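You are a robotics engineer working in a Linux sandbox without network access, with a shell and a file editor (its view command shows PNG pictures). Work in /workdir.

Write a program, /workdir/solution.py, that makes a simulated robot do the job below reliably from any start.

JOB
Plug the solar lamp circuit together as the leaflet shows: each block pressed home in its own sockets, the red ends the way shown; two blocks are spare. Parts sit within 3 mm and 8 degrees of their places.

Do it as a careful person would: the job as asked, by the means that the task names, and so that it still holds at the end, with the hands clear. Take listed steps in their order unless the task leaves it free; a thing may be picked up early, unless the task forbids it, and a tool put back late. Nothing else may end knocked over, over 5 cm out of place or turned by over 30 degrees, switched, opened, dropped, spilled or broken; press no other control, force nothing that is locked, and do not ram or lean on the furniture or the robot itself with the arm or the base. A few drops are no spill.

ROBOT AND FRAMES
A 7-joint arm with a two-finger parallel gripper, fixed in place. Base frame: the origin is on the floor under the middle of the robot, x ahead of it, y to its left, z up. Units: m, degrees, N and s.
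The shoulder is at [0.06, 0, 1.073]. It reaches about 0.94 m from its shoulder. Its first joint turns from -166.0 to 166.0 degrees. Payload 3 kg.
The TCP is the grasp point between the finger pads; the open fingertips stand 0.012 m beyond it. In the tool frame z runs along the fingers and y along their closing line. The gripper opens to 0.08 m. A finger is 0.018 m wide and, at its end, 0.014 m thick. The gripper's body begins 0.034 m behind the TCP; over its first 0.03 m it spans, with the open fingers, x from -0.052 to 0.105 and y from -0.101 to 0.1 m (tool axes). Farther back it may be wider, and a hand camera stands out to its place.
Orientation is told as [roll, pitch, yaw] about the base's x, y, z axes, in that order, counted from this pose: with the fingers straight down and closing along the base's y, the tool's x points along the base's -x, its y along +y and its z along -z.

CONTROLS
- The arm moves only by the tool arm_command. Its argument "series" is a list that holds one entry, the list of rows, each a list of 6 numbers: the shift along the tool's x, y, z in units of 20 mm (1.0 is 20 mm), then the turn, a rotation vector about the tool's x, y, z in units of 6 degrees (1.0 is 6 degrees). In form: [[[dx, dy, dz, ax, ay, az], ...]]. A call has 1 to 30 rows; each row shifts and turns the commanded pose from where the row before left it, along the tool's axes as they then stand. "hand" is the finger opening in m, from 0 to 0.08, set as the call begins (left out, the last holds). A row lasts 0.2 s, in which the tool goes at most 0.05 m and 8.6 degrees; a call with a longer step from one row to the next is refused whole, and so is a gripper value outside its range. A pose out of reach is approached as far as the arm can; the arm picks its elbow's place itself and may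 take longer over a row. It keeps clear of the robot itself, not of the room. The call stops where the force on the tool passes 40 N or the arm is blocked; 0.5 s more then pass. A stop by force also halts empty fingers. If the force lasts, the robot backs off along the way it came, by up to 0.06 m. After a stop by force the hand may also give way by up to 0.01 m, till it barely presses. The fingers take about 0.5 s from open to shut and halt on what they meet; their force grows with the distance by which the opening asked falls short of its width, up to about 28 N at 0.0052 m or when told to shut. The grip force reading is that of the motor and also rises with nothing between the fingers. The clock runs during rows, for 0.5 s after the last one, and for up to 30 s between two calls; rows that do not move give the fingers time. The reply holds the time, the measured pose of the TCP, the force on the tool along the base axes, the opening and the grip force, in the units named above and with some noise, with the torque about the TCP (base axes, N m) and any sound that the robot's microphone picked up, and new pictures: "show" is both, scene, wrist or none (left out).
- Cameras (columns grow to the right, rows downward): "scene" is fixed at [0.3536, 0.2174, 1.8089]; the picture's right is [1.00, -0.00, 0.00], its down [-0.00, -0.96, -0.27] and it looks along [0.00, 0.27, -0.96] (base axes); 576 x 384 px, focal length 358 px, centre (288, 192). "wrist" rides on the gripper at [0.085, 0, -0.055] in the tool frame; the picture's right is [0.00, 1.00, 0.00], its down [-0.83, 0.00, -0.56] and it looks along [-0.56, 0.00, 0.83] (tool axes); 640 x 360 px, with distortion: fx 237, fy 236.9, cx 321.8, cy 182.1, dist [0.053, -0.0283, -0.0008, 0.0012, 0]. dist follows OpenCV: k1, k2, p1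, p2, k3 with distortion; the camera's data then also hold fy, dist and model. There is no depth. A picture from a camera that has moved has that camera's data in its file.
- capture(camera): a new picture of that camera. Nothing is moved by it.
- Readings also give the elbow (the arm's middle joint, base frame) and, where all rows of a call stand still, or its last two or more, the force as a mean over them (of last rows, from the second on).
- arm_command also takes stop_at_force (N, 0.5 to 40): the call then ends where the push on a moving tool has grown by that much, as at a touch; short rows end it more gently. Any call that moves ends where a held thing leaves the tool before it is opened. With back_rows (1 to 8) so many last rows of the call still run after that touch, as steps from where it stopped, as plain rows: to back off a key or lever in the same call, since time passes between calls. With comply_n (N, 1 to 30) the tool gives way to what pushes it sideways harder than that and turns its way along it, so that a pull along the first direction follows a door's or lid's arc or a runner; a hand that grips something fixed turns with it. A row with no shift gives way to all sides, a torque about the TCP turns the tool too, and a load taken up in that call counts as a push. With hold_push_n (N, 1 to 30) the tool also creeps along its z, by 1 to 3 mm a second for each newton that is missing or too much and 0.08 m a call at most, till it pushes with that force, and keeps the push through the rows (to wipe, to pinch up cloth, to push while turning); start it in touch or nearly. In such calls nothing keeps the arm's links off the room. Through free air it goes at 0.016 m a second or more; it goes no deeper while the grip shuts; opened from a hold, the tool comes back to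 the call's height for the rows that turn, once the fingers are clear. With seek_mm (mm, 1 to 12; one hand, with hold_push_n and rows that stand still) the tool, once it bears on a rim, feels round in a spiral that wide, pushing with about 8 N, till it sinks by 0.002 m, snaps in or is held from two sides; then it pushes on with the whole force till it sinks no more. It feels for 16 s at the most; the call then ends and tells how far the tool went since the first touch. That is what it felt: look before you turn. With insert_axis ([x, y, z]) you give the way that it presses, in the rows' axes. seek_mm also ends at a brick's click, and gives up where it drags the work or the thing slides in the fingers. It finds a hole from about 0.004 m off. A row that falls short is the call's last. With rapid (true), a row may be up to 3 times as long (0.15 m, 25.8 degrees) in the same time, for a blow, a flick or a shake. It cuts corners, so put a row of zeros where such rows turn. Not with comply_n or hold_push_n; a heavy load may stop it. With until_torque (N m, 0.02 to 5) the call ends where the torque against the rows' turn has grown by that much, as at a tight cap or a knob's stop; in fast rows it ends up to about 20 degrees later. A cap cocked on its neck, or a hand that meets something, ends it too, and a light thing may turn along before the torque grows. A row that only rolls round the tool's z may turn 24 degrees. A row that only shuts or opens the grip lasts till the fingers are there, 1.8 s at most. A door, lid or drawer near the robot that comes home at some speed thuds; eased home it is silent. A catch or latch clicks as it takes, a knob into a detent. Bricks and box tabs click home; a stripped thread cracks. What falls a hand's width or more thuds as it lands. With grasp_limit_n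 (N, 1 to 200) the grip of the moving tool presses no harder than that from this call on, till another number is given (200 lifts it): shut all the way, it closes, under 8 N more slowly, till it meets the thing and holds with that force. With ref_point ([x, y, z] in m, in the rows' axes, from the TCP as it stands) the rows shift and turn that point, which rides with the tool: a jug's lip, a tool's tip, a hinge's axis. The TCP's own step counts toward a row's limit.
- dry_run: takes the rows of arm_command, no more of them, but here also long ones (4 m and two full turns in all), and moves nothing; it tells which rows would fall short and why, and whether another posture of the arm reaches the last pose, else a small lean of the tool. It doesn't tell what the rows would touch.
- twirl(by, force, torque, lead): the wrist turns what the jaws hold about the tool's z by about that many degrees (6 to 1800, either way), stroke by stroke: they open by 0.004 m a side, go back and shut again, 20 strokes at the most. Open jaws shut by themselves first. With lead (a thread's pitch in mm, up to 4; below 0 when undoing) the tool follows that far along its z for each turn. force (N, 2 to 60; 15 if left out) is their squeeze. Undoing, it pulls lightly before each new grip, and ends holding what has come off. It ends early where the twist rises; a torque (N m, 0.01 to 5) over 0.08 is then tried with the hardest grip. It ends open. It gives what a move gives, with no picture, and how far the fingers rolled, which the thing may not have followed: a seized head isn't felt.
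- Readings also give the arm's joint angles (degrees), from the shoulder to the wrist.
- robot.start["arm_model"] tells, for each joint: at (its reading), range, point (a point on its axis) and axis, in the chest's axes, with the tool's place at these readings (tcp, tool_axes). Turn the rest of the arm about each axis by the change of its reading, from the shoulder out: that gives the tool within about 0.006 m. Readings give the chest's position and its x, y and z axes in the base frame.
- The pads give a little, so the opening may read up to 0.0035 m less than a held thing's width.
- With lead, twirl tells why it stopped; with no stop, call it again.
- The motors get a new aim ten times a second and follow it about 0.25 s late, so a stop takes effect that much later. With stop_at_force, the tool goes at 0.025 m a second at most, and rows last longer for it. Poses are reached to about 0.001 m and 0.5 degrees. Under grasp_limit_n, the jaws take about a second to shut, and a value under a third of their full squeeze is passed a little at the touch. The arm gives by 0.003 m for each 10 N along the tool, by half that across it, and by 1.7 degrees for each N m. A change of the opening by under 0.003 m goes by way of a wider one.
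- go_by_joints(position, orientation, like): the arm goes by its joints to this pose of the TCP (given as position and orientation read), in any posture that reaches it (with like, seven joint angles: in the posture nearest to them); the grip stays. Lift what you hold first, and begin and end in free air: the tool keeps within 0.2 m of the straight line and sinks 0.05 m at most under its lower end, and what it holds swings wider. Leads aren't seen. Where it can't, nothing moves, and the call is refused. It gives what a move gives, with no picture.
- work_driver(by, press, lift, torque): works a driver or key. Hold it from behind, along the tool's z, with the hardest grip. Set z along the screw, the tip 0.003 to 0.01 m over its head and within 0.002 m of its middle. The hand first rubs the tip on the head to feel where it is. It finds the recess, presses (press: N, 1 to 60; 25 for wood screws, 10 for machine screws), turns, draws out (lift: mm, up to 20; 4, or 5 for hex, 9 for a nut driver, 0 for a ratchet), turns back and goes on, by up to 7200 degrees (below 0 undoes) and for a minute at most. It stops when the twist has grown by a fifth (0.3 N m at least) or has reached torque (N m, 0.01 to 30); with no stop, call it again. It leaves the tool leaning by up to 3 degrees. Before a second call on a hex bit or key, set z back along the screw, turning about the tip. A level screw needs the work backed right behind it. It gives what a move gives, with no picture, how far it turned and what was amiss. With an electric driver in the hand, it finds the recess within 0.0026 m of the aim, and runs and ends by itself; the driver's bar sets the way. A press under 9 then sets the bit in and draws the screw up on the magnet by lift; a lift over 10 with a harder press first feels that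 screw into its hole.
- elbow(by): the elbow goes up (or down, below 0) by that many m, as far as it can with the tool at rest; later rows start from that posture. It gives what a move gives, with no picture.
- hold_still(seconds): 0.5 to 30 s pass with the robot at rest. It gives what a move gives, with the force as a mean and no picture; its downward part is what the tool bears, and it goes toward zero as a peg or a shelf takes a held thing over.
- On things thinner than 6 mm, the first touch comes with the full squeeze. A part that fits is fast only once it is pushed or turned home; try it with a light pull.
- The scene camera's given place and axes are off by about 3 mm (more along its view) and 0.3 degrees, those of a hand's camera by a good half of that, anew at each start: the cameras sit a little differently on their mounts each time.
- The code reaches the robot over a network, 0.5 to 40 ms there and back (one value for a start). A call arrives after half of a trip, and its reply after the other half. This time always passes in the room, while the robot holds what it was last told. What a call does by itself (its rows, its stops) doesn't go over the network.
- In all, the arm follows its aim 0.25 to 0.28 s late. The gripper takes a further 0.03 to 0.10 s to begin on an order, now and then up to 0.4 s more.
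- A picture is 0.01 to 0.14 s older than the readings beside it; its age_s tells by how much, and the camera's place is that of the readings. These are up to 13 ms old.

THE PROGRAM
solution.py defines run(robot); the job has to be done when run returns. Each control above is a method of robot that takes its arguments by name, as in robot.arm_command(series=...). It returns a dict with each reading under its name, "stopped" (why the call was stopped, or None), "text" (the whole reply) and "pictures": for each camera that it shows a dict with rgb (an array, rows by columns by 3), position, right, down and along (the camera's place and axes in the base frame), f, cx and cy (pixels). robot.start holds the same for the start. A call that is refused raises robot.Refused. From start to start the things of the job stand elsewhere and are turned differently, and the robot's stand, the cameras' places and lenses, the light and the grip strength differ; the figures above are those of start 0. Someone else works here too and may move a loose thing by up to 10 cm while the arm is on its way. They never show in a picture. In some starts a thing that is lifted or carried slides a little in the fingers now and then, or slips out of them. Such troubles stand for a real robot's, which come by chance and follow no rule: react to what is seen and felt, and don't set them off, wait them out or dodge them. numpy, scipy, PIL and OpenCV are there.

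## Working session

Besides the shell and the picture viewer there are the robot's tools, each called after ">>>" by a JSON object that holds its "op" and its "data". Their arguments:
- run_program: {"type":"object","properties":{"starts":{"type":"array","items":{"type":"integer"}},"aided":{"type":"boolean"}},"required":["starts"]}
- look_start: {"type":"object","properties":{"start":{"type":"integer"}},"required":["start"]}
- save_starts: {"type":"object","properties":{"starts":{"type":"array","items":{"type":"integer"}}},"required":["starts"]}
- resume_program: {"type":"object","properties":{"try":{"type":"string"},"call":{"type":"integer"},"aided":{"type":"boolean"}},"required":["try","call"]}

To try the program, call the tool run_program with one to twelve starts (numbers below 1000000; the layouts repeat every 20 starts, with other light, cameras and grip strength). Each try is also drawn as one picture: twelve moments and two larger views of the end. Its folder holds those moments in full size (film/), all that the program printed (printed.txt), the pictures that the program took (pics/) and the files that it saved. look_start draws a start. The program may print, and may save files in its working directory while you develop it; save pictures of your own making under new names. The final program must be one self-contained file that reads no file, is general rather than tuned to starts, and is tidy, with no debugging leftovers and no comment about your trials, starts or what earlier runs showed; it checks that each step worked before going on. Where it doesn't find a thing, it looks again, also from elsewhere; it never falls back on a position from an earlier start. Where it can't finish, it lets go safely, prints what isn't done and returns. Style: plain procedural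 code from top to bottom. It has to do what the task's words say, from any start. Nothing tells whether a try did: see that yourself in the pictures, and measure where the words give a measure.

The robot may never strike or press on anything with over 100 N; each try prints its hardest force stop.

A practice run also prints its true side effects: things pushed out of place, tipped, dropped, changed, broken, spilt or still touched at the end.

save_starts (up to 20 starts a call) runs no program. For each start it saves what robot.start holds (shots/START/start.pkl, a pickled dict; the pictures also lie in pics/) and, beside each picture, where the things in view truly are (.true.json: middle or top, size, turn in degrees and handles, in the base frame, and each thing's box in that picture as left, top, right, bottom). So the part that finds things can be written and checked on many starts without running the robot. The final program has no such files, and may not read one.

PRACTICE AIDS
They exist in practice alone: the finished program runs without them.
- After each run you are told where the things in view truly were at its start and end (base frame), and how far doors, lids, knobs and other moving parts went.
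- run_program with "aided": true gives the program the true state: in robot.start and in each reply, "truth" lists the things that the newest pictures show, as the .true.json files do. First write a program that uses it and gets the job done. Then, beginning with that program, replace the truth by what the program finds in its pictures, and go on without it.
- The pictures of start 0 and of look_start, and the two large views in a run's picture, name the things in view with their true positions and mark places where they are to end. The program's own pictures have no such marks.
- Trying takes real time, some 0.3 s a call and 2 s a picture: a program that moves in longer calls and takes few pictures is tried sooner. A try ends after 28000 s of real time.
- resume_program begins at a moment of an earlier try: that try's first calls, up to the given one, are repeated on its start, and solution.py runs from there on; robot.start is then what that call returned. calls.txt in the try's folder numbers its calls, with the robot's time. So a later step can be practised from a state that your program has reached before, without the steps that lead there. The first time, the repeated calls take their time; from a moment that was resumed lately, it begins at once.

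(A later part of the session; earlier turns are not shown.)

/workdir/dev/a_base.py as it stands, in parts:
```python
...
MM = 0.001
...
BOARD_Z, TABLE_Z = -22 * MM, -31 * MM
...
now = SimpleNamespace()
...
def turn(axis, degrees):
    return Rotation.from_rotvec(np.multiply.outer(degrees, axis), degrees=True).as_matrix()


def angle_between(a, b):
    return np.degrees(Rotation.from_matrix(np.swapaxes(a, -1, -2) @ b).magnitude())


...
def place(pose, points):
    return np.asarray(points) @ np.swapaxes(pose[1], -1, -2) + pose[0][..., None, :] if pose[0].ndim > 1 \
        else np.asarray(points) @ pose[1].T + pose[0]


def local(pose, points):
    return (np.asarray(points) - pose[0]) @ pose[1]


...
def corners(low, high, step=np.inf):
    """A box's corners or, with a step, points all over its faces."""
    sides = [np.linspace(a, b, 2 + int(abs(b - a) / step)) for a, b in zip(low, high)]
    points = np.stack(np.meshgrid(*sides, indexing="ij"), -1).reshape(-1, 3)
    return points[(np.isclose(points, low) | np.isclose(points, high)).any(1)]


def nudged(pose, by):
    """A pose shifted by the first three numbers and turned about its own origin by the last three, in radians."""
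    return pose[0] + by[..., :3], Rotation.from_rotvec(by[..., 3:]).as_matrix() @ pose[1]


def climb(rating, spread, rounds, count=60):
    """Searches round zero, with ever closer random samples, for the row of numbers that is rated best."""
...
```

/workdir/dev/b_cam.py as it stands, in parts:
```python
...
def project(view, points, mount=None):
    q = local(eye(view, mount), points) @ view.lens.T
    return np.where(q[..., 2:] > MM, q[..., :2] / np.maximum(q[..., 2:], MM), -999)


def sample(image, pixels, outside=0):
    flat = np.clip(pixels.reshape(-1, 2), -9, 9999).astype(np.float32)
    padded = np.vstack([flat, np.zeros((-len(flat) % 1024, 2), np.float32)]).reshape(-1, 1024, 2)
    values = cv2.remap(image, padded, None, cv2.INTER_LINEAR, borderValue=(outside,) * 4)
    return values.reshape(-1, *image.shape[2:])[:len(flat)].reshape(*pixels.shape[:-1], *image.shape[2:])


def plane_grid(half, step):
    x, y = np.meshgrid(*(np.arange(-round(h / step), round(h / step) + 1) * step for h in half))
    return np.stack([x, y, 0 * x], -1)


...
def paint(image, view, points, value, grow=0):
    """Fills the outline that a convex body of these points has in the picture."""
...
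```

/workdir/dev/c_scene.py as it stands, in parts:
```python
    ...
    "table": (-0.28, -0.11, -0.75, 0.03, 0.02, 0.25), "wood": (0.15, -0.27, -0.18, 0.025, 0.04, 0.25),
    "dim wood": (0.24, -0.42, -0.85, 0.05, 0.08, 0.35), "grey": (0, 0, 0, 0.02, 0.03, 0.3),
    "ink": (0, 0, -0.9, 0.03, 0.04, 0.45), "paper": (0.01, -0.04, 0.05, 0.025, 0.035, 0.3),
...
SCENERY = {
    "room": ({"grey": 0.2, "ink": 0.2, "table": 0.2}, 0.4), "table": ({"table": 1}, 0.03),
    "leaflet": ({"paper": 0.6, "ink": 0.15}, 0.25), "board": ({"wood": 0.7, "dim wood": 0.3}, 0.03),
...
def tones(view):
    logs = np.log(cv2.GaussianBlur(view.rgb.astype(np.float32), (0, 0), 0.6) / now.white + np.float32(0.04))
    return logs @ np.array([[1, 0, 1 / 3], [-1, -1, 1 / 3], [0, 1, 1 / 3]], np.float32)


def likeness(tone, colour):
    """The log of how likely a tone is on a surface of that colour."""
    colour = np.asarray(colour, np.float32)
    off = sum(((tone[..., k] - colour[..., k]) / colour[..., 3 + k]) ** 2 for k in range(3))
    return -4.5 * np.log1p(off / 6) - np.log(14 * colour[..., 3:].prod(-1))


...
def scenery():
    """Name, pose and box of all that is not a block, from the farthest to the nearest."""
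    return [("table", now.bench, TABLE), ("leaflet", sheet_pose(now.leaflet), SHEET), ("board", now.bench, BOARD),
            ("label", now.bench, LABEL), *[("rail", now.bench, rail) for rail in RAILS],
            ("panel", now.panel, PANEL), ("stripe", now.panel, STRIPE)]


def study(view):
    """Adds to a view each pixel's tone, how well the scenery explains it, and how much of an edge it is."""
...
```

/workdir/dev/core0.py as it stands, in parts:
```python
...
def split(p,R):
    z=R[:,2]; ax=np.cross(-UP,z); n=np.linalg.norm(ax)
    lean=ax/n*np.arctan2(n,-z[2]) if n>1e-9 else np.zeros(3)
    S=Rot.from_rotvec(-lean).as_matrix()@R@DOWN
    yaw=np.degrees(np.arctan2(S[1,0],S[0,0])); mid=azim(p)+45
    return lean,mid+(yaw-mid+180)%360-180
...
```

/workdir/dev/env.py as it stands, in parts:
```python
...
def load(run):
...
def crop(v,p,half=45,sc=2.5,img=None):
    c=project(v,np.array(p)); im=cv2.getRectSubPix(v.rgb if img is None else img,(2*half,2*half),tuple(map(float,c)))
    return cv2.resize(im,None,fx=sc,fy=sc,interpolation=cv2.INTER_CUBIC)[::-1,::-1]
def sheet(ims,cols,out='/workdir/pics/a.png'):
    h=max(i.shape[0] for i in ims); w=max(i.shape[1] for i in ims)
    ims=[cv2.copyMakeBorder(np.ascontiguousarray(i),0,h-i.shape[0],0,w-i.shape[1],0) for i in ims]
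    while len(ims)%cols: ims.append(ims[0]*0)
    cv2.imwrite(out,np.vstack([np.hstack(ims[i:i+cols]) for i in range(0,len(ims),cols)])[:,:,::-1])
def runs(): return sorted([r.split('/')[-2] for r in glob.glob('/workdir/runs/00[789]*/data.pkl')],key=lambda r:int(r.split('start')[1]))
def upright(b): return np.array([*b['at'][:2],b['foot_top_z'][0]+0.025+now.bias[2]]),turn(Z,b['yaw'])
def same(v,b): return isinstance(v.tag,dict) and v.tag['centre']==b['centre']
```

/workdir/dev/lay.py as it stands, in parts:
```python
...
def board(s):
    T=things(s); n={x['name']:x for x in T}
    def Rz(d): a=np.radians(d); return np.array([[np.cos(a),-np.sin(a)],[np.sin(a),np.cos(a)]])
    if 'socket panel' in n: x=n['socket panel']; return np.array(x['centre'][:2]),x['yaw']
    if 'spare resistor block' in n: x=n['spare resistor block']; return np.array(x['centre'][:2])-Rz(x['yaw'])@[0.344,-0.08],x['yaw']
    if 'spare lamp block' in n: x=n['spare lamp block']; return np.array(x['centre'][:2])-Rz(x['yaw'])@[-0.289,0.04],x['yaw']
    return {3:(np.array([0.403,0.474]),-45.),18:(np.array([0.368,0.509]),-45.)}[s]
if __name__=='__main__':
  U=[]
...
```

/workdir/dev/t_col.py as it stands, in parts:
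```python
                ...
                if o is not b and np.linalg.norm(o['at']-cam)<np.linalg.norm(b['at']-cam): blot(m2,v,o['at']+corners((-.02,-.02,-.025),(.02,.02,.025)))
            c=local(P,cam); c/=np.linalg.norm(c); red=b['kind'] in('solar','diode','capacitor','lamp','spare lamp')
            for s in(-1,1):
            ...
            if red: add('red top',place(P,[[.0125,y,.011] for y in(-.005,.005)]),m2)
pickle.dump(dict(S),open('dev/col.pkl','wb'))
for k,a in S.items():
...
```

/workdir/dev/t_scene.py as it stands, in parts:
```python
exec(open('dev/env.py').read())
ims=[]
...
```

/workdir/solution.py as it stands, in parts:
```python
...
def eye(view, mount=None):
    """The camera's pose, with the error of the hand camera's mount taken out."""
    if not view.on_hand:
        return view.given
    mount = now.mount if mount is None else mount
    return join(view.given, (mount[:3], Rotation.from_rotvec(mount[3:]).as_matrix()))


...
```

View /workdir/pics/a.png

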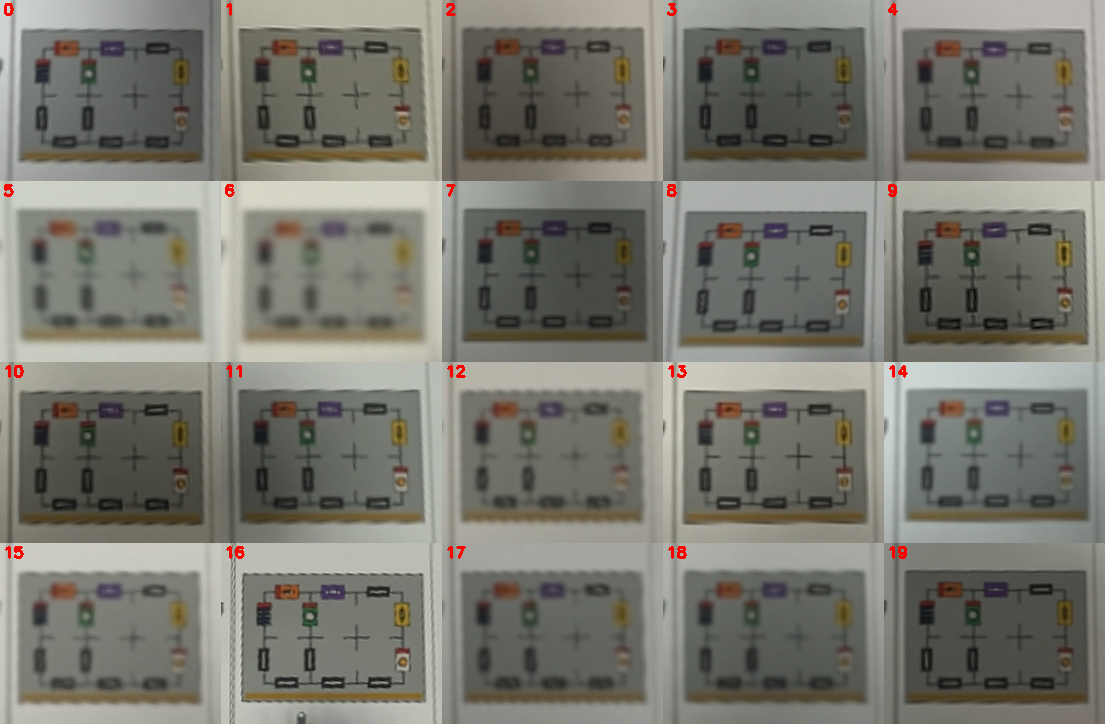

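```bash
cd /workdir && cat > dev/d_blocks.py <<'E'


# ---------------------------------------------------------------- the blocks

# In mm: half the width, the colour, whether the +x end is red, and the colour and box of what sits on top.
KINDS = {
    "link": (7, "black", False, "stripe", (-11, -1.6, 11), (11, 1.6, 11.3)),
    "solar": (9, "blue", True, "navy", (-14, -8, 11), (10, 8, 12)),
    "diode": (9, "orange", True, "black", (-5.5, -2.2, 11), (3.5, 2.2, 15.7)),
    "fuse": (9, "purple", False, "stripe", (-10, -2.2, 11), (10, 2.2, 15.7)),
    "capacitor": (9, "green", True, "navy", (-7.3, -5.3, 11), (3.3, 5.3, 22)),
    "lamp": (9, "white", True, "amber", (-7, -4, 11), (1, 4, 21.5)),
    "resistor": (9, "yellow", False, "beige", (-7, -2.2, 11), (7, 2.2, 15.7)),
    "spare lamp": (9, "slate", True, "green", (-7, -4, 11), (1, 4, 21.5)),
    "spare resistor": (9, "brown", False, "beige", (-7, -2.2, 11), (7, 2.2, 15.7))}
HALF_LENGTH, HALF_HEIGHT, PIN_END = 15 * MM, 11 * MM, 25 * MM

# The ways in which a block can rest: on its pins, on its top, on either side, on either end.
RESTS = np.array([np.eye(3), turn(X, 180), turn(X, 90), turn(X, -90), turn(Y, 90), turn(Y, -90)])


def make_shape(kind):
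    """A block as boxes, with points on their faces and edges. Its frame lies in the middle of its body."""
    half, colour, red_end, top_colour, top_low, top_high = KINDS[kind]
    parts = [(colour, (-15, -half, -11), (10 if red_end else 15, half, 11)), (top_colour, top_low, top_high)]
    parts += [("red", (10, -half, -11), (15, half, 11))] * red_end
    parts += [("metal", (x - 1.7, -1.7, -25), (x + 1.7, 1.7, -11)) for x in (-9.5, 9.5)]
    boxes = np.array([(low, high) for _, low, high in parts]) * MM
    faces, edges = [], []
    for (name, _, _), (low, high) in zip(parts, boxes):
        counts = np.ceil((high - low) / (3 * MM) - 0.01).astype(int)
        steps = (high - low) / counts
        cells = [a + step * (np.arange(count) + 0.5) for a, step, count in zip(low, steps, counts)]
        for k in range(3):
            for side, level in ((-1, low[k]), (1, high[k])):
                lid = kind == "capacitor" and name == "navy" and k == 2
                faces += [(*point, *np.eye(3)[k] * side, steps.prod() / steps[k], *COLOURS["stripe" if lid else name])
                          for point in itertools.product(*cells[:k], [level], *cells[k + 1:])]
            if name in (colour, "red") and name != top_colour or (name, k) in (("metal", 2), ("stripe", 0)):
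                rims = [cells[j] if j == k else (low[j], high[j]) for j in range(3)]
                edges += [(*point, *np.eye(3)[k] * steps[k]) for point in itertools.product(*rims)]
    faces, edges = np.array(faces, np.float32), np.array(edges, np.float32)
    outside = faces[:, None, :3] + faces[:, None, 3:6] * 0.1 * MM
    faces = faces[~((outside > boxes[:, 0]) & (outside < boxes[:, 1])).all(2).any(1)]
    edges = edges[np.unique((edges[:, :3] / MM).round(), axis=0, return_index=True)[1]]
    faces = faces[np.random.default_rng(0).permutation(len(faces))]
    return SimpleNamespace(half=half * MM, polar=red_end, boxes=boxes, faces=faces, edges=edges,
                           tips=np.vstack([corners(*box) for box in boxes]))


SHAPES = {kind: make_shape(kind) for kind in KINDS}


def in_sight(shape, points, camera):
    """Which of a block's points its own boxes don't hide from a camera, given in the block's frame."""
    ray = (camera - points + 1e-9)[:, None]
    near, far = (shape.boxes[:, 0] + 0.1 * MM - points[:, None]) / ray, (shape.boxes[:, 1] - 0.1 * MM - points[:, None]) / ray
    enter, leave = np.minimum(near, far).max(2), np.maximum(near, far).min(2)
    return ~((leave > enter) & (leave > 0)).any(1)


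def unblocked(views, blocks):
    """The views with these blocks left out of account."""
    masked = []
    for view in views:
        free = view.free.copy()
        for block in blocks:
            for box in SHAPES[block.kind].boxes:
                paint(free, view, place(block.pose, corners(*box)), 0)
        masked.append(SimpleNamespace(**{**vars(view), "free": free, "rims": np.dstack([view.edge * free, free])}))
    return masked


def rate(kind, views, poses, rough=False):
    """For each of some similar poses: how much better a block there explains the pixels than the scenery does,
    how well its edges meet edges, and how many pixels tell."""
    shape = SHAPES[kind]
    faces = shape.faces[::4] if rough else shape.faces
    colour, outline, pixel_count = np.zeros((3, len(poses[0])))
    for view in views:
        camera = eye(view)
        source = ((camera[0] - poses[0])[:, None] @ poses[1])[:, 0].astype(np.float32)
        to_picture = (view.lens @ camera[1].T @ poses[1]).transpose(0, 2, 1).astype(np.float32)
        seen = faces[in_sight(shape, faces[:, :3], source[0])]
        q = (seen[:, :3] - source[:, None]) @ to_picture
        pixels = q[..., :2] / q[..., 2:]
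        facing = np.maximum(source @ seen[:, 3:6].T - (seen[:, :3] * seen[:, 3:6]).sum(1), 0)
        area = facing * seen[:, 6] * view.lens[0, 0] ** 2 / q[..., 2] ** 3 * sample(view.free, pixels)
        tone = sample(view.tone, pixels)
        colour += (area * np.clip(likeness(tone, seen[:, 7:]) - tone[..., 3], -3, 3)).sum(1)
        pixel_count += area.sum(1)
        if not rough:
            seen = shape.edges[in_sight(shape, shape.edges[:, :3], source[0])]
            q = (seen[:, :3] - source[:, None]) @ to_picture
            length = np.linalg.norm(np.cross(seen[:, 3:], source[0]), axis=1) * view.lens[0, 0] / (source[0] @ source[0])
            rims = sample(view.rims, q[..., :2] / q[..., 2:])
            outline += (rims[..., 0] - 0.3 * rims[..., 1]) @ length
    return colour, outline, pixel_count


def merit(kind, views, poses):
    colour, outline, _ = rate(kind, views, poses)
    return colour + EDGE_WEIGHT * outline

EDGE_WEIGHT = 6


def one(pose):
    return pose[0][None], pose[1][None]


def floor_under(points):
    """The height of the table, the board or the panel under each point."""
    height = np.full(np.shape(points)[:-1], now.bench[0][2] + TABLE_Z)
    for pose, (low, high) in ((now.bench, BOARD), (now.panel, PANEL)):
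        q = local(pose, points)[..., :2]
        height[((q > low[:2]) & (q < high[:2])).all(-1)] = pose[0][2] + high[2]
    return height


def resting(kind, spot, rot):
    """The pose of a block, turned so, that rests on what is under a spot."""
    depth = -(SHAPES[kind].tips @ np.swapaxes(rot, -1, -2))[..., 2].min(-1)
    return spot * [1, 1, 0] + Z * (floor_under(spot) + depth)[..., None], rot


def refine(kind, views, pose, spread=1.0, rounds=14):
    """The pose nearby that fits best, as a block with its merit, its mark from -3 to 3 and its number of pixels."""
    spread = spread * np.array([1.5 * MM] * 3 + [0.08] * 3)
    pose = nudged(pose, climb(lambda by: merit(kind, views, nudged(pose, by)), spread, rounds))
    return judge(kind, views, pose)


def judge(kind, views, pose):
    colour, outline, pixel_count = (float(value[0]) for value in rate(kind, views, one(pose)))
    return SimpleNamespace(kind=kind, pose=pose, merit=colour + EDGE_WEIGHT * outline,
                           mark=colour / (pixel_count + 50), pixels=pixel_count)


def views_on(views, point, most=4):
    """The views that show most of what is at a point."""
    ball = point + corners([-0.012] * 3, [0.012] * 3, 0.012)
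    sizes = np.array([sample(view.free, project(view, ball)).mean() / np.sum((eye(view)[0] - point) ** 2) for view in views])
    return [views[k] for k in np.argsort(-sizes)[:most] if sizes[k] > 0.1 * sizes.max()]


def search(kind, views, point):
    """Tries every way in which a block of this kind may rest near a point."""
    views = views_on(views, point)
    shifts = np.array(list(itertools.product((-6, -2, 2, 6), (-6, -2, 2, 6), (0, 7, 14)))) * MM
    tries = []
    for rest in RESTS if SHAPES[kind].polar else RESTS[[0, 1, 2, 4]]:
        found = []
        for rot in turn(Z, np.arange(0, 360, 20)) @ rest:
            spots = resting(kind, point + shifts, rot)[0] + shifts * Z
            colour = rate(kind, views, (spots, np.tile(rot, (len(spots), 1, 1))), rough=True)[0]
            found.append((colour.max(), spots[colour.argmax()], rot))
        found.sort(key=lambda entry: -entry[0])
        tries += found[:1] + [entry for entry in found if angle_between(entry[2], found[0][2]) > 50][:1]
    tries.sort(key=lambda entry: -entry[0])
    if tries[0][0] <= 0:
        return None
    fits = [refine(kind, views, (spot, rot), 1.3, 6) for colour, spot, rot in tries[:6] if colour > 0.5 * tries[0][0]]
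    fits.sort(key=lambda fit: -fit.merit)
    return max((refine(kind, views, fit.pose) for fit in fits[:2]), key=lambda fit: fit.merit)


def sightings(views, middle, half, kinds):
    """Places in a part of the bench where the pictures show a kind's colour, the clearest first: (strength, kind, point)."""
    grid = plane_grid(half, 4 * MM) @ now.bench[1].T + middle
    votes = {kind: [] for kind in kinds}
    layers = [grid * [1, 1, 0] + Z * (floor_under(grid) + height)[..., None] for height in (0.008, 0.017, 0.026)]
    for layer in layers:
        totals, weight = {kind: 0 for kind in kinds}, 2
        for view in views:
            pixels = project(view, layer)
            share = sample(view.free, pixels) / np.sum((layer - eye(view)[0]) ** 2, -1)
            tone, weight = sample(view.tone, pixels), weight + share
            for kind in kinds:
                own = np.maximum(*(likeness(tone, COLOURS[KINDS[kind][k]]) - 1.5 * (k == 3) for k in (1, 3)))
                totals[kind] = totals[kind] + share * np.clip(own - tone[..., 3], -1, 3)
        for kind in kinds:
            votes[kind].append(cv2.GaussianBlur(totals[kind] / weight, (0, 0), 1.5))
    found = []
    for kind in kinds:
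        best = np.max(votes[kind], 0)
        for row, col in np.argwhere((best == cv2.dilate(best, np.ones((7, 7), np.uint8))) & (best > 0.3)):
            found.append((best[row, col], kind, layers[np.argmax(votes[kind], 0)[row, col]][row, col]))
    return sorted(found, key=lambda entry: -entry[0])
E
cat > dev/t_blk.py <<'E'
exec(open('dev/env.py').read())
def draw(v,fit,half=45,sc=2.5):
    c=project(v,fit.pose[0]); im=np.ascontiguousarray(crop(v,fit.pose[0],half,sc)[::-1,::-1]); sh=SHAPES[fit.kind]
    e=sh.edges[in_sight(sh,sh.edges[:,:3],local(fit.pose,eye(v)[0]))]
    for p in (project(v,place(fit.pose,e[:,:3]))-c+half)*sc-.5: cv2.circle(im,tuple((p*16).astype(int)),10,(0,255,255),-1,cv2.LINE_AA,4)
    return im[::-1,::-1]
def errs(b,f):
    tips=place(f.pose,SHAPES[f.kind].tips); tilt=np.degrees(np.arccos(f.pose[1][2,2]))
    if b['tilt']<2:
        T=upright(b); d=local(T,f.pose[0])*1000; R=f.pose[1]
        if not SHAPES[f.kind].polar and R[:,0]@T[1][:,0]<0: R=R@turn(Z,180)
        return d,Rotation.from_matrix(T[1].T@R).as_rotvec(degrees=True)
    return ((tips.min(0)+tips.max(0))/2-b['at'])*1000,np.array([tilt-b['tilt'],0,0])
if __name__=='__main__' and len(sys.argv)>1 and sys.argv[0].endswith('t_blk.py'):
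  ims=[]; E=[]
  for r in [r for r in runs() if r.split('start')[1] in sys.argv[1].split(',') or sys.argv[1]=='all']:
    V,B=load(r); t=time.time()
    for b in B:
        W=unblocked([study(v) for v in V if same(v,b)],[])
        if not W: continue
        s=sightings(W,b['at']+[.002,.001,0],(.02,.02),[b['kind']])
        if not s: print(r,b['kind'],'no sighting'); continue
        f=search(b['kind'],W,s[0][2]); d,a=errs(b,f)
        if b['tilt']<2: E.append([list(KINDS).index(b['kind']),*d,*a,f.mark,s[0][0],np.linalg.norm((s[0][2]-f.pose[0])[:2])*1000])
        bad=np.abs(d).max()>(1.5 if b['tilt']<2 else 7) or np.abs(a).max()>3.5
        if bad or b['tilt']>2: print(r,b['kind'],b['tilt'],d.round(1),a.round(1),round(f.mark,2),round(s[0][0],2),'BAD'*int(bad))
        if bad or len(sys.argv)>2 and b['tilt']>2: ims+=[draw(v,f,40,2.5) for v in W]
    if sys.argv[1]!='all': print(r,time.time()-t)
  E=np.array(E)
  for k,n in enumerate(KINDS): e=E[E[:,0]==k,1:]; print(f'{n:15s}',np.median(e,0).round(2),e.std(0).round(2),e[:,6:8].min(0).round(2),e[:,8].max().round(1))
  if ims: sheet(ims[:54],9)
E
python3 dev/t_blk.py 5,6,19 x
```

```text
007_start5 link 4 [-0.1  1.4 -0.1] [3.1 0.  0. ] 2.23 2.15 
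007_start5 diode 90 [-2.1  0.  -0.2] [1.9 0.  0. ] 2.71 2.68 
007_start5 spare resistor 0 [-0.1 -0.9 -0.9] [-6.9  1.4  2.6] 1.51 1.67 BAD
007_start5 20.023645401000977
007_start6 link 0 [-0.6 -0.8 -6. ] [-130.5    3.     2.6] 2.45 2.71 BAD
007_start6 10.932110071182251
009_start19 capacitor 98 [ 1.4 -0.7 -0.6] [-0.7  0.   0. ] 2.73 2.75 
009_start19 link 90 [ 2.4  0.9 -0.4] [2. 0. 0.] 2.32 2.24 
009_start19 lamp 90 [3.4 1.2 0.6] [-0.6  0.   0. ] 2.35 2.71 
009_start19 13.823117971420288
link            [ 0.41  0.3  -0.46  0.4   0.38 -0.51  2.52  2.63  1.85] [ 0.58  0.44  1.47 32.66  1.47  1.25  0.17  0.12  0.85] [2.17 2.25] 4.2
solar           [ 0.04  0.44  0.36 -0.45  0.42  0.8   2.89  2.48  7.29] [0.06 0.13 0.01 0.38 1.1  0.08 0.01 0.04 0.34] [2.88 2.44] 7.6
diode           [-0.5   0.   -0.41 -0.36 -0.93 -0.26  2.57  2.53  5.83] [0.54 0.43 0.37 0.64 0.76 0.31 0.17 0.22 1.89] [2.4  2.31] 7.7
fuse            [ 0.34  0.47 -0.21  1.67 -1.69  0.86  2.74  2.75  1.92] [0.27 0.49 0.2  0.67 0.51 0.17 0.06 0.02 0.4 ] [2.68 2.73] 2.3
capacitor       [ 0.15 -0.18  0.31 -1.25 -0.51  0.9   2.6   2.2   6.84] [0.15 0.23 0.1  0.77 0.41 0.94 0.01 0.04 0.92] [2.59 2.16] 7.8
lamp            [-0.66 -0.41  0.2  -0.51  1.35 -0.94  2.34  2.26  6.39] [0.06 0.18 0.38 1.73 0.51 0.23 0.1  0.15 0.39] [2.25 2.11] 6.8
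resistor        [-0.07  0.37 -0.33  0.41 -1.21 -0.18  2.4   2.55  1.89] [0.21 0.06 0.19 0.01 1.73 0.56 0.03 0.08 0.12] [2.37 2.47] 2.0
spare lamp      [ 0.07  0.08  0.1   0.78  1.85 -0.77  2.33  2.15  7.27] [0.31 0.67 0.33 0.32 0.69 0.53 0.03 0.04 1.63] [2.3  2.07] 7.5
spare resistor  [ 0.89 -0.55 -0.91 -2.7  -1.44  1.73  1.67  1.67  4.9 ] [0.5  0.18 0.11 2.78 1.54 0.82 0.08 0.09 2.12] [1.51 1.61] 7.8
```

View /workdir/pics/a.png

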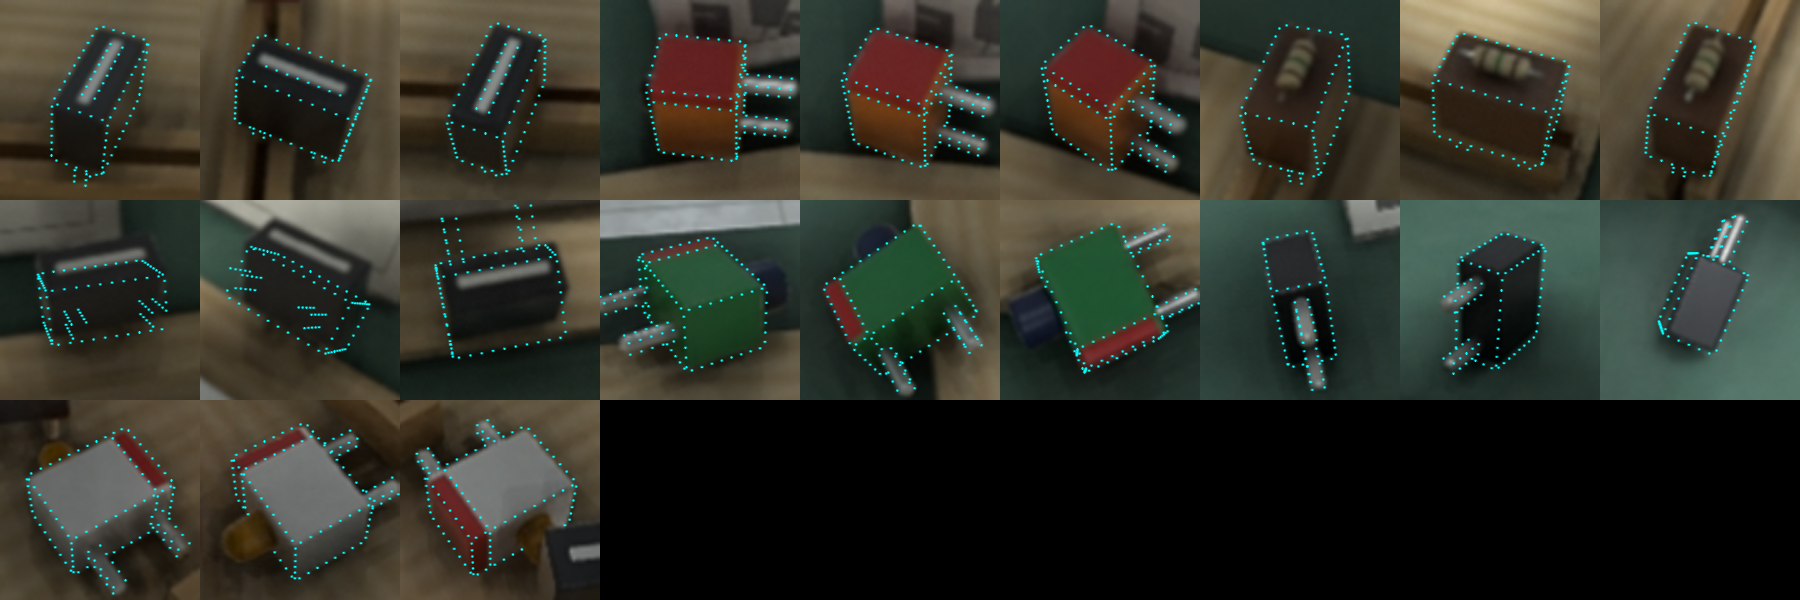

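```bash
cd /workdir && cat > /tmp/d.py <<'E'
exec(open('dev/t_blk.py').read())
V,B=load('007_start6')
for b in B:
    if b['kind']!='link' or b['tilt']>2: continue
    W=unblocked([study(v) for v in V if same(v,b)],[])
    s=sightings(W,b['at']+[.002,.001,0],(.02,.02),['link'])
    f=search('link',W,s[0][2]); g=refine('link',W,upright(b)); 
    print(len(W),np.round(errs(b,f),1).ravel(),round(f.merit),np.round(errs(b,g),1).ravel(),round(g.merit),round(judge('link',W,upright(b)).merit),local(now.bench,b['at']).round(3),((s[0][2]-upright(b)[0])*1000).round())
E
python3 /tmp/d.py
```

```text
3 [-0.1  0.3 -0.7 -1.7  1.3 -0.6] 14016 [-0.1  0.3 -0.7 -1.7  1.2 -0.6] 14012 12175 [-0.269 -0.15  -0.004] [-1. -2.  1.]
3 [-0.4  0.  -0.6 -0.6 -0.   0.4] 14094 [-0.4  0.  -0.6 -0.5 -0.   0.4] 14087 13422 [-0.165  0.076 -0.004] [-1.  4.  1.]
3 [-0.1  0.7  0.   1.   0.4  0.2] 13624 [-0.1  0.7  0.   1.1  0.4  0.2] 13629 12783 [-0.025 -0.13  -0.004] [2. 1. 1.]
3 [  -0.6   -0.8   -6.  -130.5    3.     2.6] 12565 [-0.2 -0.4 -0.8 -0.8  3.9 -1.8] 12516 12005 [ 0.075  0.121 -0.004] [-1.  4. -8.]
3 [ 0.   0.4 -0.6  2.1  0.5  1.3] 12314 [ 0.   0.4 -0.6  2.1  0.5  1.2] 12316 12022 [ 0.264 -0.042 -0.004] [2. 1. 1.]
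```

```bash
cd /workdir && python3 - <<'E'
s=open('dev/c_scene.py').read()
s=s.replace('''    "dim wood":''','''    "dim table": (-0.28, -0.11, -1.35, 0.04, 0.04, 0.28), "dim wood":''').replace('''"table": ({"table": 1}, 0.03)''','''"table": ({"table": 0.8, "dim table": 0.2}, 0.03)''')
open('dev/c_scene.py','w').write(s)
s=open('dev/d_blocks.py').read()
s=s.replace("- tone[..., 3], -3, 3)).sum(1)","- tone[..., 3], -5, 3)).sum(1)")
s=s.replace('''    return SimpleNamespace(kind=kind, pose=pose, merit=colour + EDGE_WEIGHT * outline,
''','''    askew = np.clip(tilt_from_rest(pose[1]) / 8 - 0.5, 0, 1)
    return SimpleNamespace(kind=kind, pose=pose, merit=colour + EDGE_WEIGHT * outline - 0.2 * askew * pixel_count,
''').replace('''def refine(''','''def tilt_from_rest(rot):
    return np.degrees(np.arccos(min(1, np.abs(rot[2]).max())))


def refine(''')
open('dev/d_blocks.py','w').write(s)
E
export OMP_NUM_THREADS=1 OPENBLAS_NUM_THREADS=1; time python3 dev/t_blk.py all
```

```text
009_start0 spare lamp 0 [ 0.4  0.1 -0.7] [ 5.2  1.1 -0.5] 2.47 1.99 BAD
009_start0 link 4 [-0.4 -0.9 -0.1] [0.3 0.  0. ] 2.71 2.68 
009_start0 spare resistor 0 [ 0.5 -0.6 -0.9] [-4.9 -1.4  0.2] 1.92 2.01 BAD
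008_start1 diode 89 [1.5 0.8 0.3] [-0.6  0.   0. ] 2.84 2.86 
008_start1 link 90 [ 1.1 -2.2  0. ] [0.3 0.  0. ] 2.7 2.7 
008_start1 spare resistor 0 [  2.8  -4.7 -10.9] [90.5 -5.2  5.2] 1.24 1.95 BAD
008_start2 link 90 [ 0.8 -2.9 -0.1] [-0.  0.  0.] 2.69 2.86 
008_start2 lamp 90 [-2.2 -0.3  0.2] [-1.3  0.   0. ] 2.69 2.85 
008_start2 spare resistor 0 [ 0.2 -2.3  0. ] [-8.2 -0.4  2.2] 1.99 2.02 BAD
008_start2 link 90 [ 0.3 -0.5  0.4] [-1.4  0.   0. ] 2.68 2.85 
008_start3 link 90 [-0.1  0.8  0.9] [0.4 0.  0. ] 2.53 2.81 
008_start3 link 90 [1.  1.2 0.4] [-0.  0.  0.] 2.64 2.81 
008_start3 link 0 [ 0.3 -0.7  0.2] [-4.3  0.7  1.8] 2.57 2.39 BAD
008_start4 resistor 90 [-0.6 -0.  -0.2] [-0.7  0.   0. ] 2.84 2.78 
008_start4 link 90 [ 1.5  0.  -1.1] [4.4 0.  0. ] 1.98 2.66 BAD
008_start4 diode 90 [ 1.8 -0.3 -0.3] [1. 0. 0.] 2.48 2.75 
007_start5 link 4 [-0.1  1.4 -0.1] [3. 0. 0.] 2.22 2.15 
007_start5 diode 90 [-2.   0.2 -0.3] [1.6 0.  0. ] 2.72 2.65 
007_start5 spare resistor 0 [-0.1 -0.9 -0.9] [-7.4  1.8  2.8] 1.48 1.67 BAD
007_start6 link 0 [-0.6 -0.8 -5.9] [-130.5    3.1    2.7] 2.4 2.69 BAD
009_start8 link 90 [-1.7  1.6 -0.6] [-0.9  0.   0. ] 1.98 2.78 
008_start9 link 180 [ 0.2  1.1 -0.9] [-0.3  0.   0. ] 1.88 2.06 
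008_start9 diode 5 [ 0.7  0.9 -0.4] [1.1 0.  0. ] 2.59 2.08 
008_start9 spare resistor 0 [ 0.2 -0.3 -0.1] [-4.6  1.5  1.7] 1.94 1.88 BAD
009_start10 resistor 90 [-0.8  0.1  0.1] [0.8 0.  0. ] 2.86 2.88 
008_start11 solar 180 [ 0.2 -0.   0.1] [-1.3  0.   0. ] 2.07 2.82 
008_start11 link 90 [ 0.8 -1.3 -0.1] [0.4 0.  0. ] 2.8 2.85 
009_start12 capacitor 90 [ 1.1 -1.  -0.2] [0.3 0.  0. ] 2.56 2.71 
009_start12 solar 0 [-0.3 -0.4 -0.3] [4.  0.8 0.5] 2.9 2.5 BAD
009_start12 link 90 [-3.6  7.2  5.6] [2.6 0.  0. ] 2.49 2.85 BAD
009_start12 link 180 [-0.2 -0.1 -1.5] [-5.1  0.   0. ] 1.69 2.45 BAD
009_start12 spare resistor 0 [ 0.4 -2.2 -0.6] [-8.8 -1.2  1.4] 1.82 1.93 BAD
009_start13 solar 90 [ 0.3 -1.5 -0.1] [0.8 0.  0. ] 2.7 2.72 
009_start13 capacitor 90 [-0.  -0.4 -0.4] [-0.3  0.   0. ] 2.51 2.7 Traceback (most recent call last):
  File "/workdir/dev/t_blk.py", line 23, in <module>
    f=search(b['kind'],W,s[0][2]); d,a=errs(b,f)
                                       ~~~~^^^^^
  File "/workdir/dev/t_blk.py", line 8, in errs
    tips=place(f.pose,SHAPES[f.kind].tips); tilt=np.degrees(np.arccos(f.pose[1][2,2]))
               ^^^^^^
AttributeError: 'NoneType' object has no attribute 'pose'

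real	3m25.796s
user	3m2.252s
sys	0m26.038s
```

```bash
cd /workdir && cat > /tmp/d.py <<'E'
exec(open('dev/t_blk.py').read())
ims=[]
for r,k,cond in [('008_start1','spare resistor',lambda b:1),('009_start12','spare resistor',lambda b:1),('009_start12','link',lambda b:b['tilt']>80),('007_start6','link',lambda b:abs(local(now.bench,b['at'])[0]-.075)<.01),('009_start13','resistor',lambda b:1),('009_start13','link',lambda b:b['tilt']>80),('008_start4','link',lambda b:b['tilt']>80)]:
  V,B=load(r)
  for b in B:
    if b['kind']!=k or not cond(b): continue
    W=unblocked([study(v) for v in V if same(v,b)],[])
    if not W: continue
    s=sightings(W,b['at']+[.002,.001,0],(.02,.02),[k])
    f=search(k,W,s[0][2]); print(r,k,b['tilt'],len(W),f is None,[(round(x[0],2),((x[2]-b['at'])*1000).round()) for x in s])
    if f is None: f=SimpleNamespace(kind=k,pose=(b['at'],np.eye(3)))
    ims+=[draw(v,f,40,2.5) for v in W]
sheet(ims,9)
E
python3 /tmp/d.py
```

```text
008_start1 spare resistor 0 3 False [(np.float64(1.95), array([ 13., -16.,   3.])), (np.float64(1.9), array([-4.,  1.,  3.]))]
009_start12 spare resistor 0 3 False [(np.float64(1.93), array([ 5., -7.,  3.]))]
009_start12 link 90 3 False [(np.float64(2.85), array([-1.,  4.,  1.]))]
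009_start12 link 180 3 False [(np.float64(2.45), array([-1., -2., -1.]))]
007_start6 link 0 3 False [(np.float64(2.69), array([-1.,  4., -1.]))]
009_start13 resistor 90 3 False [(np.float64(2.87), array([-4.,  7., -1.]))]
009_start13 link 90 3 False [(np.float64(2.86), array([-6.,  4.,  1.]))]
008_start4 link 90 3 False [(np.float64(2.66), array([-1.,  4.,  1.]))]
```

View /workdir/pics/a.png

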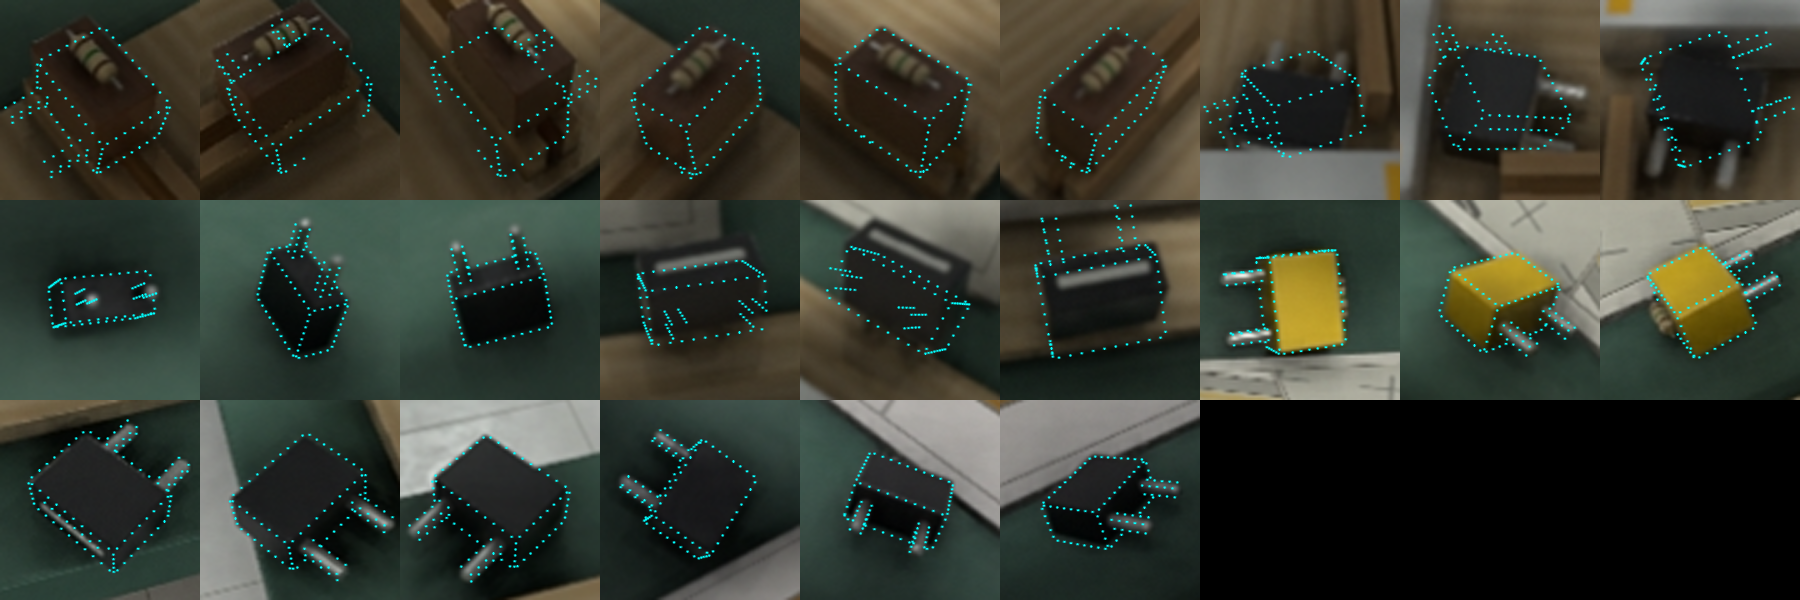

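```bash
cd /workdir && cat > dev/t_col2.py <<'E'
exec(open('dev/env.py').read())
from collections import defaultdict
S=defaultdict(list); rng=np.random.default_rng(0)
for r in runs():
    V,B=load(r)
    for b in B:
        for v in V:
            if not same(v,b): continue
            tone=tones(v); zones=np.zeros(v.free.shape,np.uint8)
            for name,pose,box in scenery(): paint(zones,v,place(pose,corners(*box,0.03)),list(SCENERY).index(name))
            pure=cv2.dilate(zones,np.ones((5,5)))==cv2.erode(zones,np.ones((5,5)))
            m=v.free.copy(); 
            for o in B:
                if o is b: continue
                if o['tilt']<2:
                    for box in SHAPES[o['kind']].boxes: paint(m,v,place(upright(o),corners(*box)),0,3)
                else: paint(m,v,o['at']+corners((-.024,-.024,-.018),(.024,.024,.018)),0,2)
            if b['tilt']>1: continue
            sh=SHAPES[b['kind']]; T=upright(b); src=local(T,eye(v)[0]); F=sh.faces[in_sight(sh,sh.faces[:,:3],src)]
            F=F[F[:,3:6]@src/np.linalg.norm(src)>.3]
            lab=np.zeros(m.shape,np.uint8)
            for i in np.argsort([-np.linalg.norm(bx.mean(0)-src) for bx in sh.boxes]): paint(lab,v,place(T,corners(*sh.boxes[i])),int(i)+1)
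            inner=(cv2.dilate(lab,np.ones((5,5)))==cv2.erode(lab,np.ones((5,5)))).astype(np.float32)
            p=project(v,place(T,F[:,:3])); ok=sample(m*inner,p)>.99; t=sample(tone,p)
            for n,c in COLOURS.items():
                for up in(0,1):
                    k=ok&(np.abs(F[:,7:]-c).max(1)<1e-4)&((F[:,5]>.5)==up)
                    S[n+('^' if up else '|')]+=list(t[k][:12])
            for box in sh.boxes: paint(m,v,place(T,corners(*box)),0,3)
            c=project(v,T[0]); yy,xx=np.mgrid[:360,:640]; near=(np.hypot(xx-c[0],yy-c[1])<50)&(m>0)&pure
            for i,n in enumerate(SCENERY):
                t=tone[near&(zones==i)]
                if len(t): S[n]+=list(t[rng.integers(0,len(t),len(t)//60+1)])
pickle.dump({k:np.array(v) for k,v in S.items() if len(v)},open('dev/col.pkl','wb'))
E
python3 dev/t_col2.py; cat > /tmp/p.py <<'E'
import pickle,numpy as np,cv2
S=pickle.load(open('/workdir/dev/col.pkl','rb')); rng=np.random.default_rng(0)
for k,f in S.items(): print(f'{k:10s}{len(f):6d}',np.median(f,0).round(2),((np.percentile(f,90,0)-np.percentile(f,10,0))/2.56).round(3))
C={'board':(0,160,220),'rail':(0,220,255),'table':(0,160,0),'panel':(255,120,0),'black^':(255,0,255),'black|':(0,0,0),'brown|':(0,0,200),'white|':(200,200,0)}
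ims=[]
for a,b,ra,rb in((0,2,(-.5,.6),(-2.6,.4)),(1,2,(-.8,.3),(-2.6,.4)),(0,1,(-.5,.6),(-.8,.3))):
    im=np.full((600,600,3),255,np.uint8)
    P=[(f,C[k]) for k in C for f in S[k][rng.integers(0,len(S[k]),1500)]]
    for i in rng.permutation(len(P)):
        f,c=P[i]; cv2.circle(im,(int((f[a]-ra[0])/(ra[1]-ra[0])*600),int(600-(f[b]-rb[0])/(rb[1]-rb[0])*600)),1,c,-1)
    for t in np.arange(-2.6,.7,.2):
        cv2.putText(im,f'{t:.1f}',(int((t-ra[0])/(ra[1]-ra[0])*600),595),0,.4,(0,0,0)); cv2.putText(im,f'{t:.1f}',(0,int(600-(t-rb[0])/(rb[1]-rb[0])*600)),0,.4,(0,0,0))
    ims.append(im)
for i,k in enumerate(C): cv2.putText(ims[0],k,(40,15+15*i),0,.5,C[k])
cv2.imwrite('/workdir/pics/a.png',np.hstack(ims))
E
python3 /tmp/p.py
```

```text
black|      3697 [ 0.11 -0.18 -1.73] [0.093 0.091 0.215]
black^      3608 [-0.    0.01 -1.5 ] [0.023 0.025 0.133]
stripe|      156 [ 0.01  0.02 -0.59] [0.055 0.074 0.234]
stripe^      780 [ 0.   -0.02 -0.37] [0.019 0.015 0.189]
metal|         3 [ 0.14 -0.34 -1.22] [0.019 0.032 0.05 ]
red|        1317 [ 1.15 -0.3  -1.42] [0.189 0.097 0.189]
red^         707 [ 1.11 -0.06 -1.17] [0.142 0.033 0.13 ]
blue|        468 [-0.31  0.45 -1.17] [0.272 0.11  0.152]
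navy|        527 [-0.16  0.29 -1.62] [0.125 0.115 0.327]
navy^        576 [-0.07  0.17 -1.45] [0.051 0.079 0.31 ]
orange|      408 [ 0.62 -0.94 -1.17] [0.042 0.215 0.167]
orange^      540 [ 0.6  -0.66 -1.01] [0.039 0.13  0.132]
green|       897 [-0.86 -0.66 -1.3 ] [0.281 0.153 0.196]
green^       738 [-0.8  -0.52 -1.24] [0.165 0.115 0.213]
purple|      648 [ 0.39  0.6  -1.12] [0.042 0.099 0.165]
purple^      648 [ 0.32  0.62 -1.06] [0.036 0.049 0.139]
yellow|      576 [ 0.23 -1.41 -0.98] [0.023 0.213 0.138]
yellow^      576 [ 0.21 -1.16 -0.82] [0.011 0.151 0.128]
amber|       363 [ 0.38 -1.29 -1.03] [0.023 0.232 0.18 ]
amber^       204 [ 0.36 -1.07 -0.79] [0.017 0.143 0.118]
white|       468 [ 0.05 -0.07 -0.48] [0.03  0.027 0.133]
white^       572 [ 0.04 -0.04 -0.46] [0.014 0.013 0.132]
slate|       492 [ 0.02 -0.03 -0.98] [0.023 0.027 0.124]
slate^       712 [-0.05  0.02 -1.  ] [0.024 0.026 0.122]
brown|       720 [ 0.33 -0.39 -1.54] [0.05  0.076 0.18 ]
brown^       720 [ 0.28 -0.2  -1.37] [0.034 0.042 0.136]
beige|       172 [ 0.14 -0.3  -0.87] [0.079 0.084 0.216]
beige^       424 [ 0.13 -0.26 -0.66] [0.072 0.055 0.182]
board      40044 [ 0.15 -0.27 -0.7 ] [0.02  0.028 0.271]
rail        5204 [ 0.25 -0.4  -1.14] [0.047 0.09  0.369]
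table      11571 [-0.27 -0.11 -1.15] [0.031 0.018 0.249]
room         149 [ 0.   -0.   -0.07] [0.011 0.014 0.713]
label        562 [-0.3  -0.26 -0.93] [0.232 0.089 0.404]
panel        760 [ 0.05 -0.08 -0.71] [0.04  0.057 0.301]
stripe        23 [ 0.28 -1.18 -0.78] [0.01  0.114 0.124]
leaflet      267 [ 0.03 -0.05 -0.29] [0.012 0.016 0.365]
```

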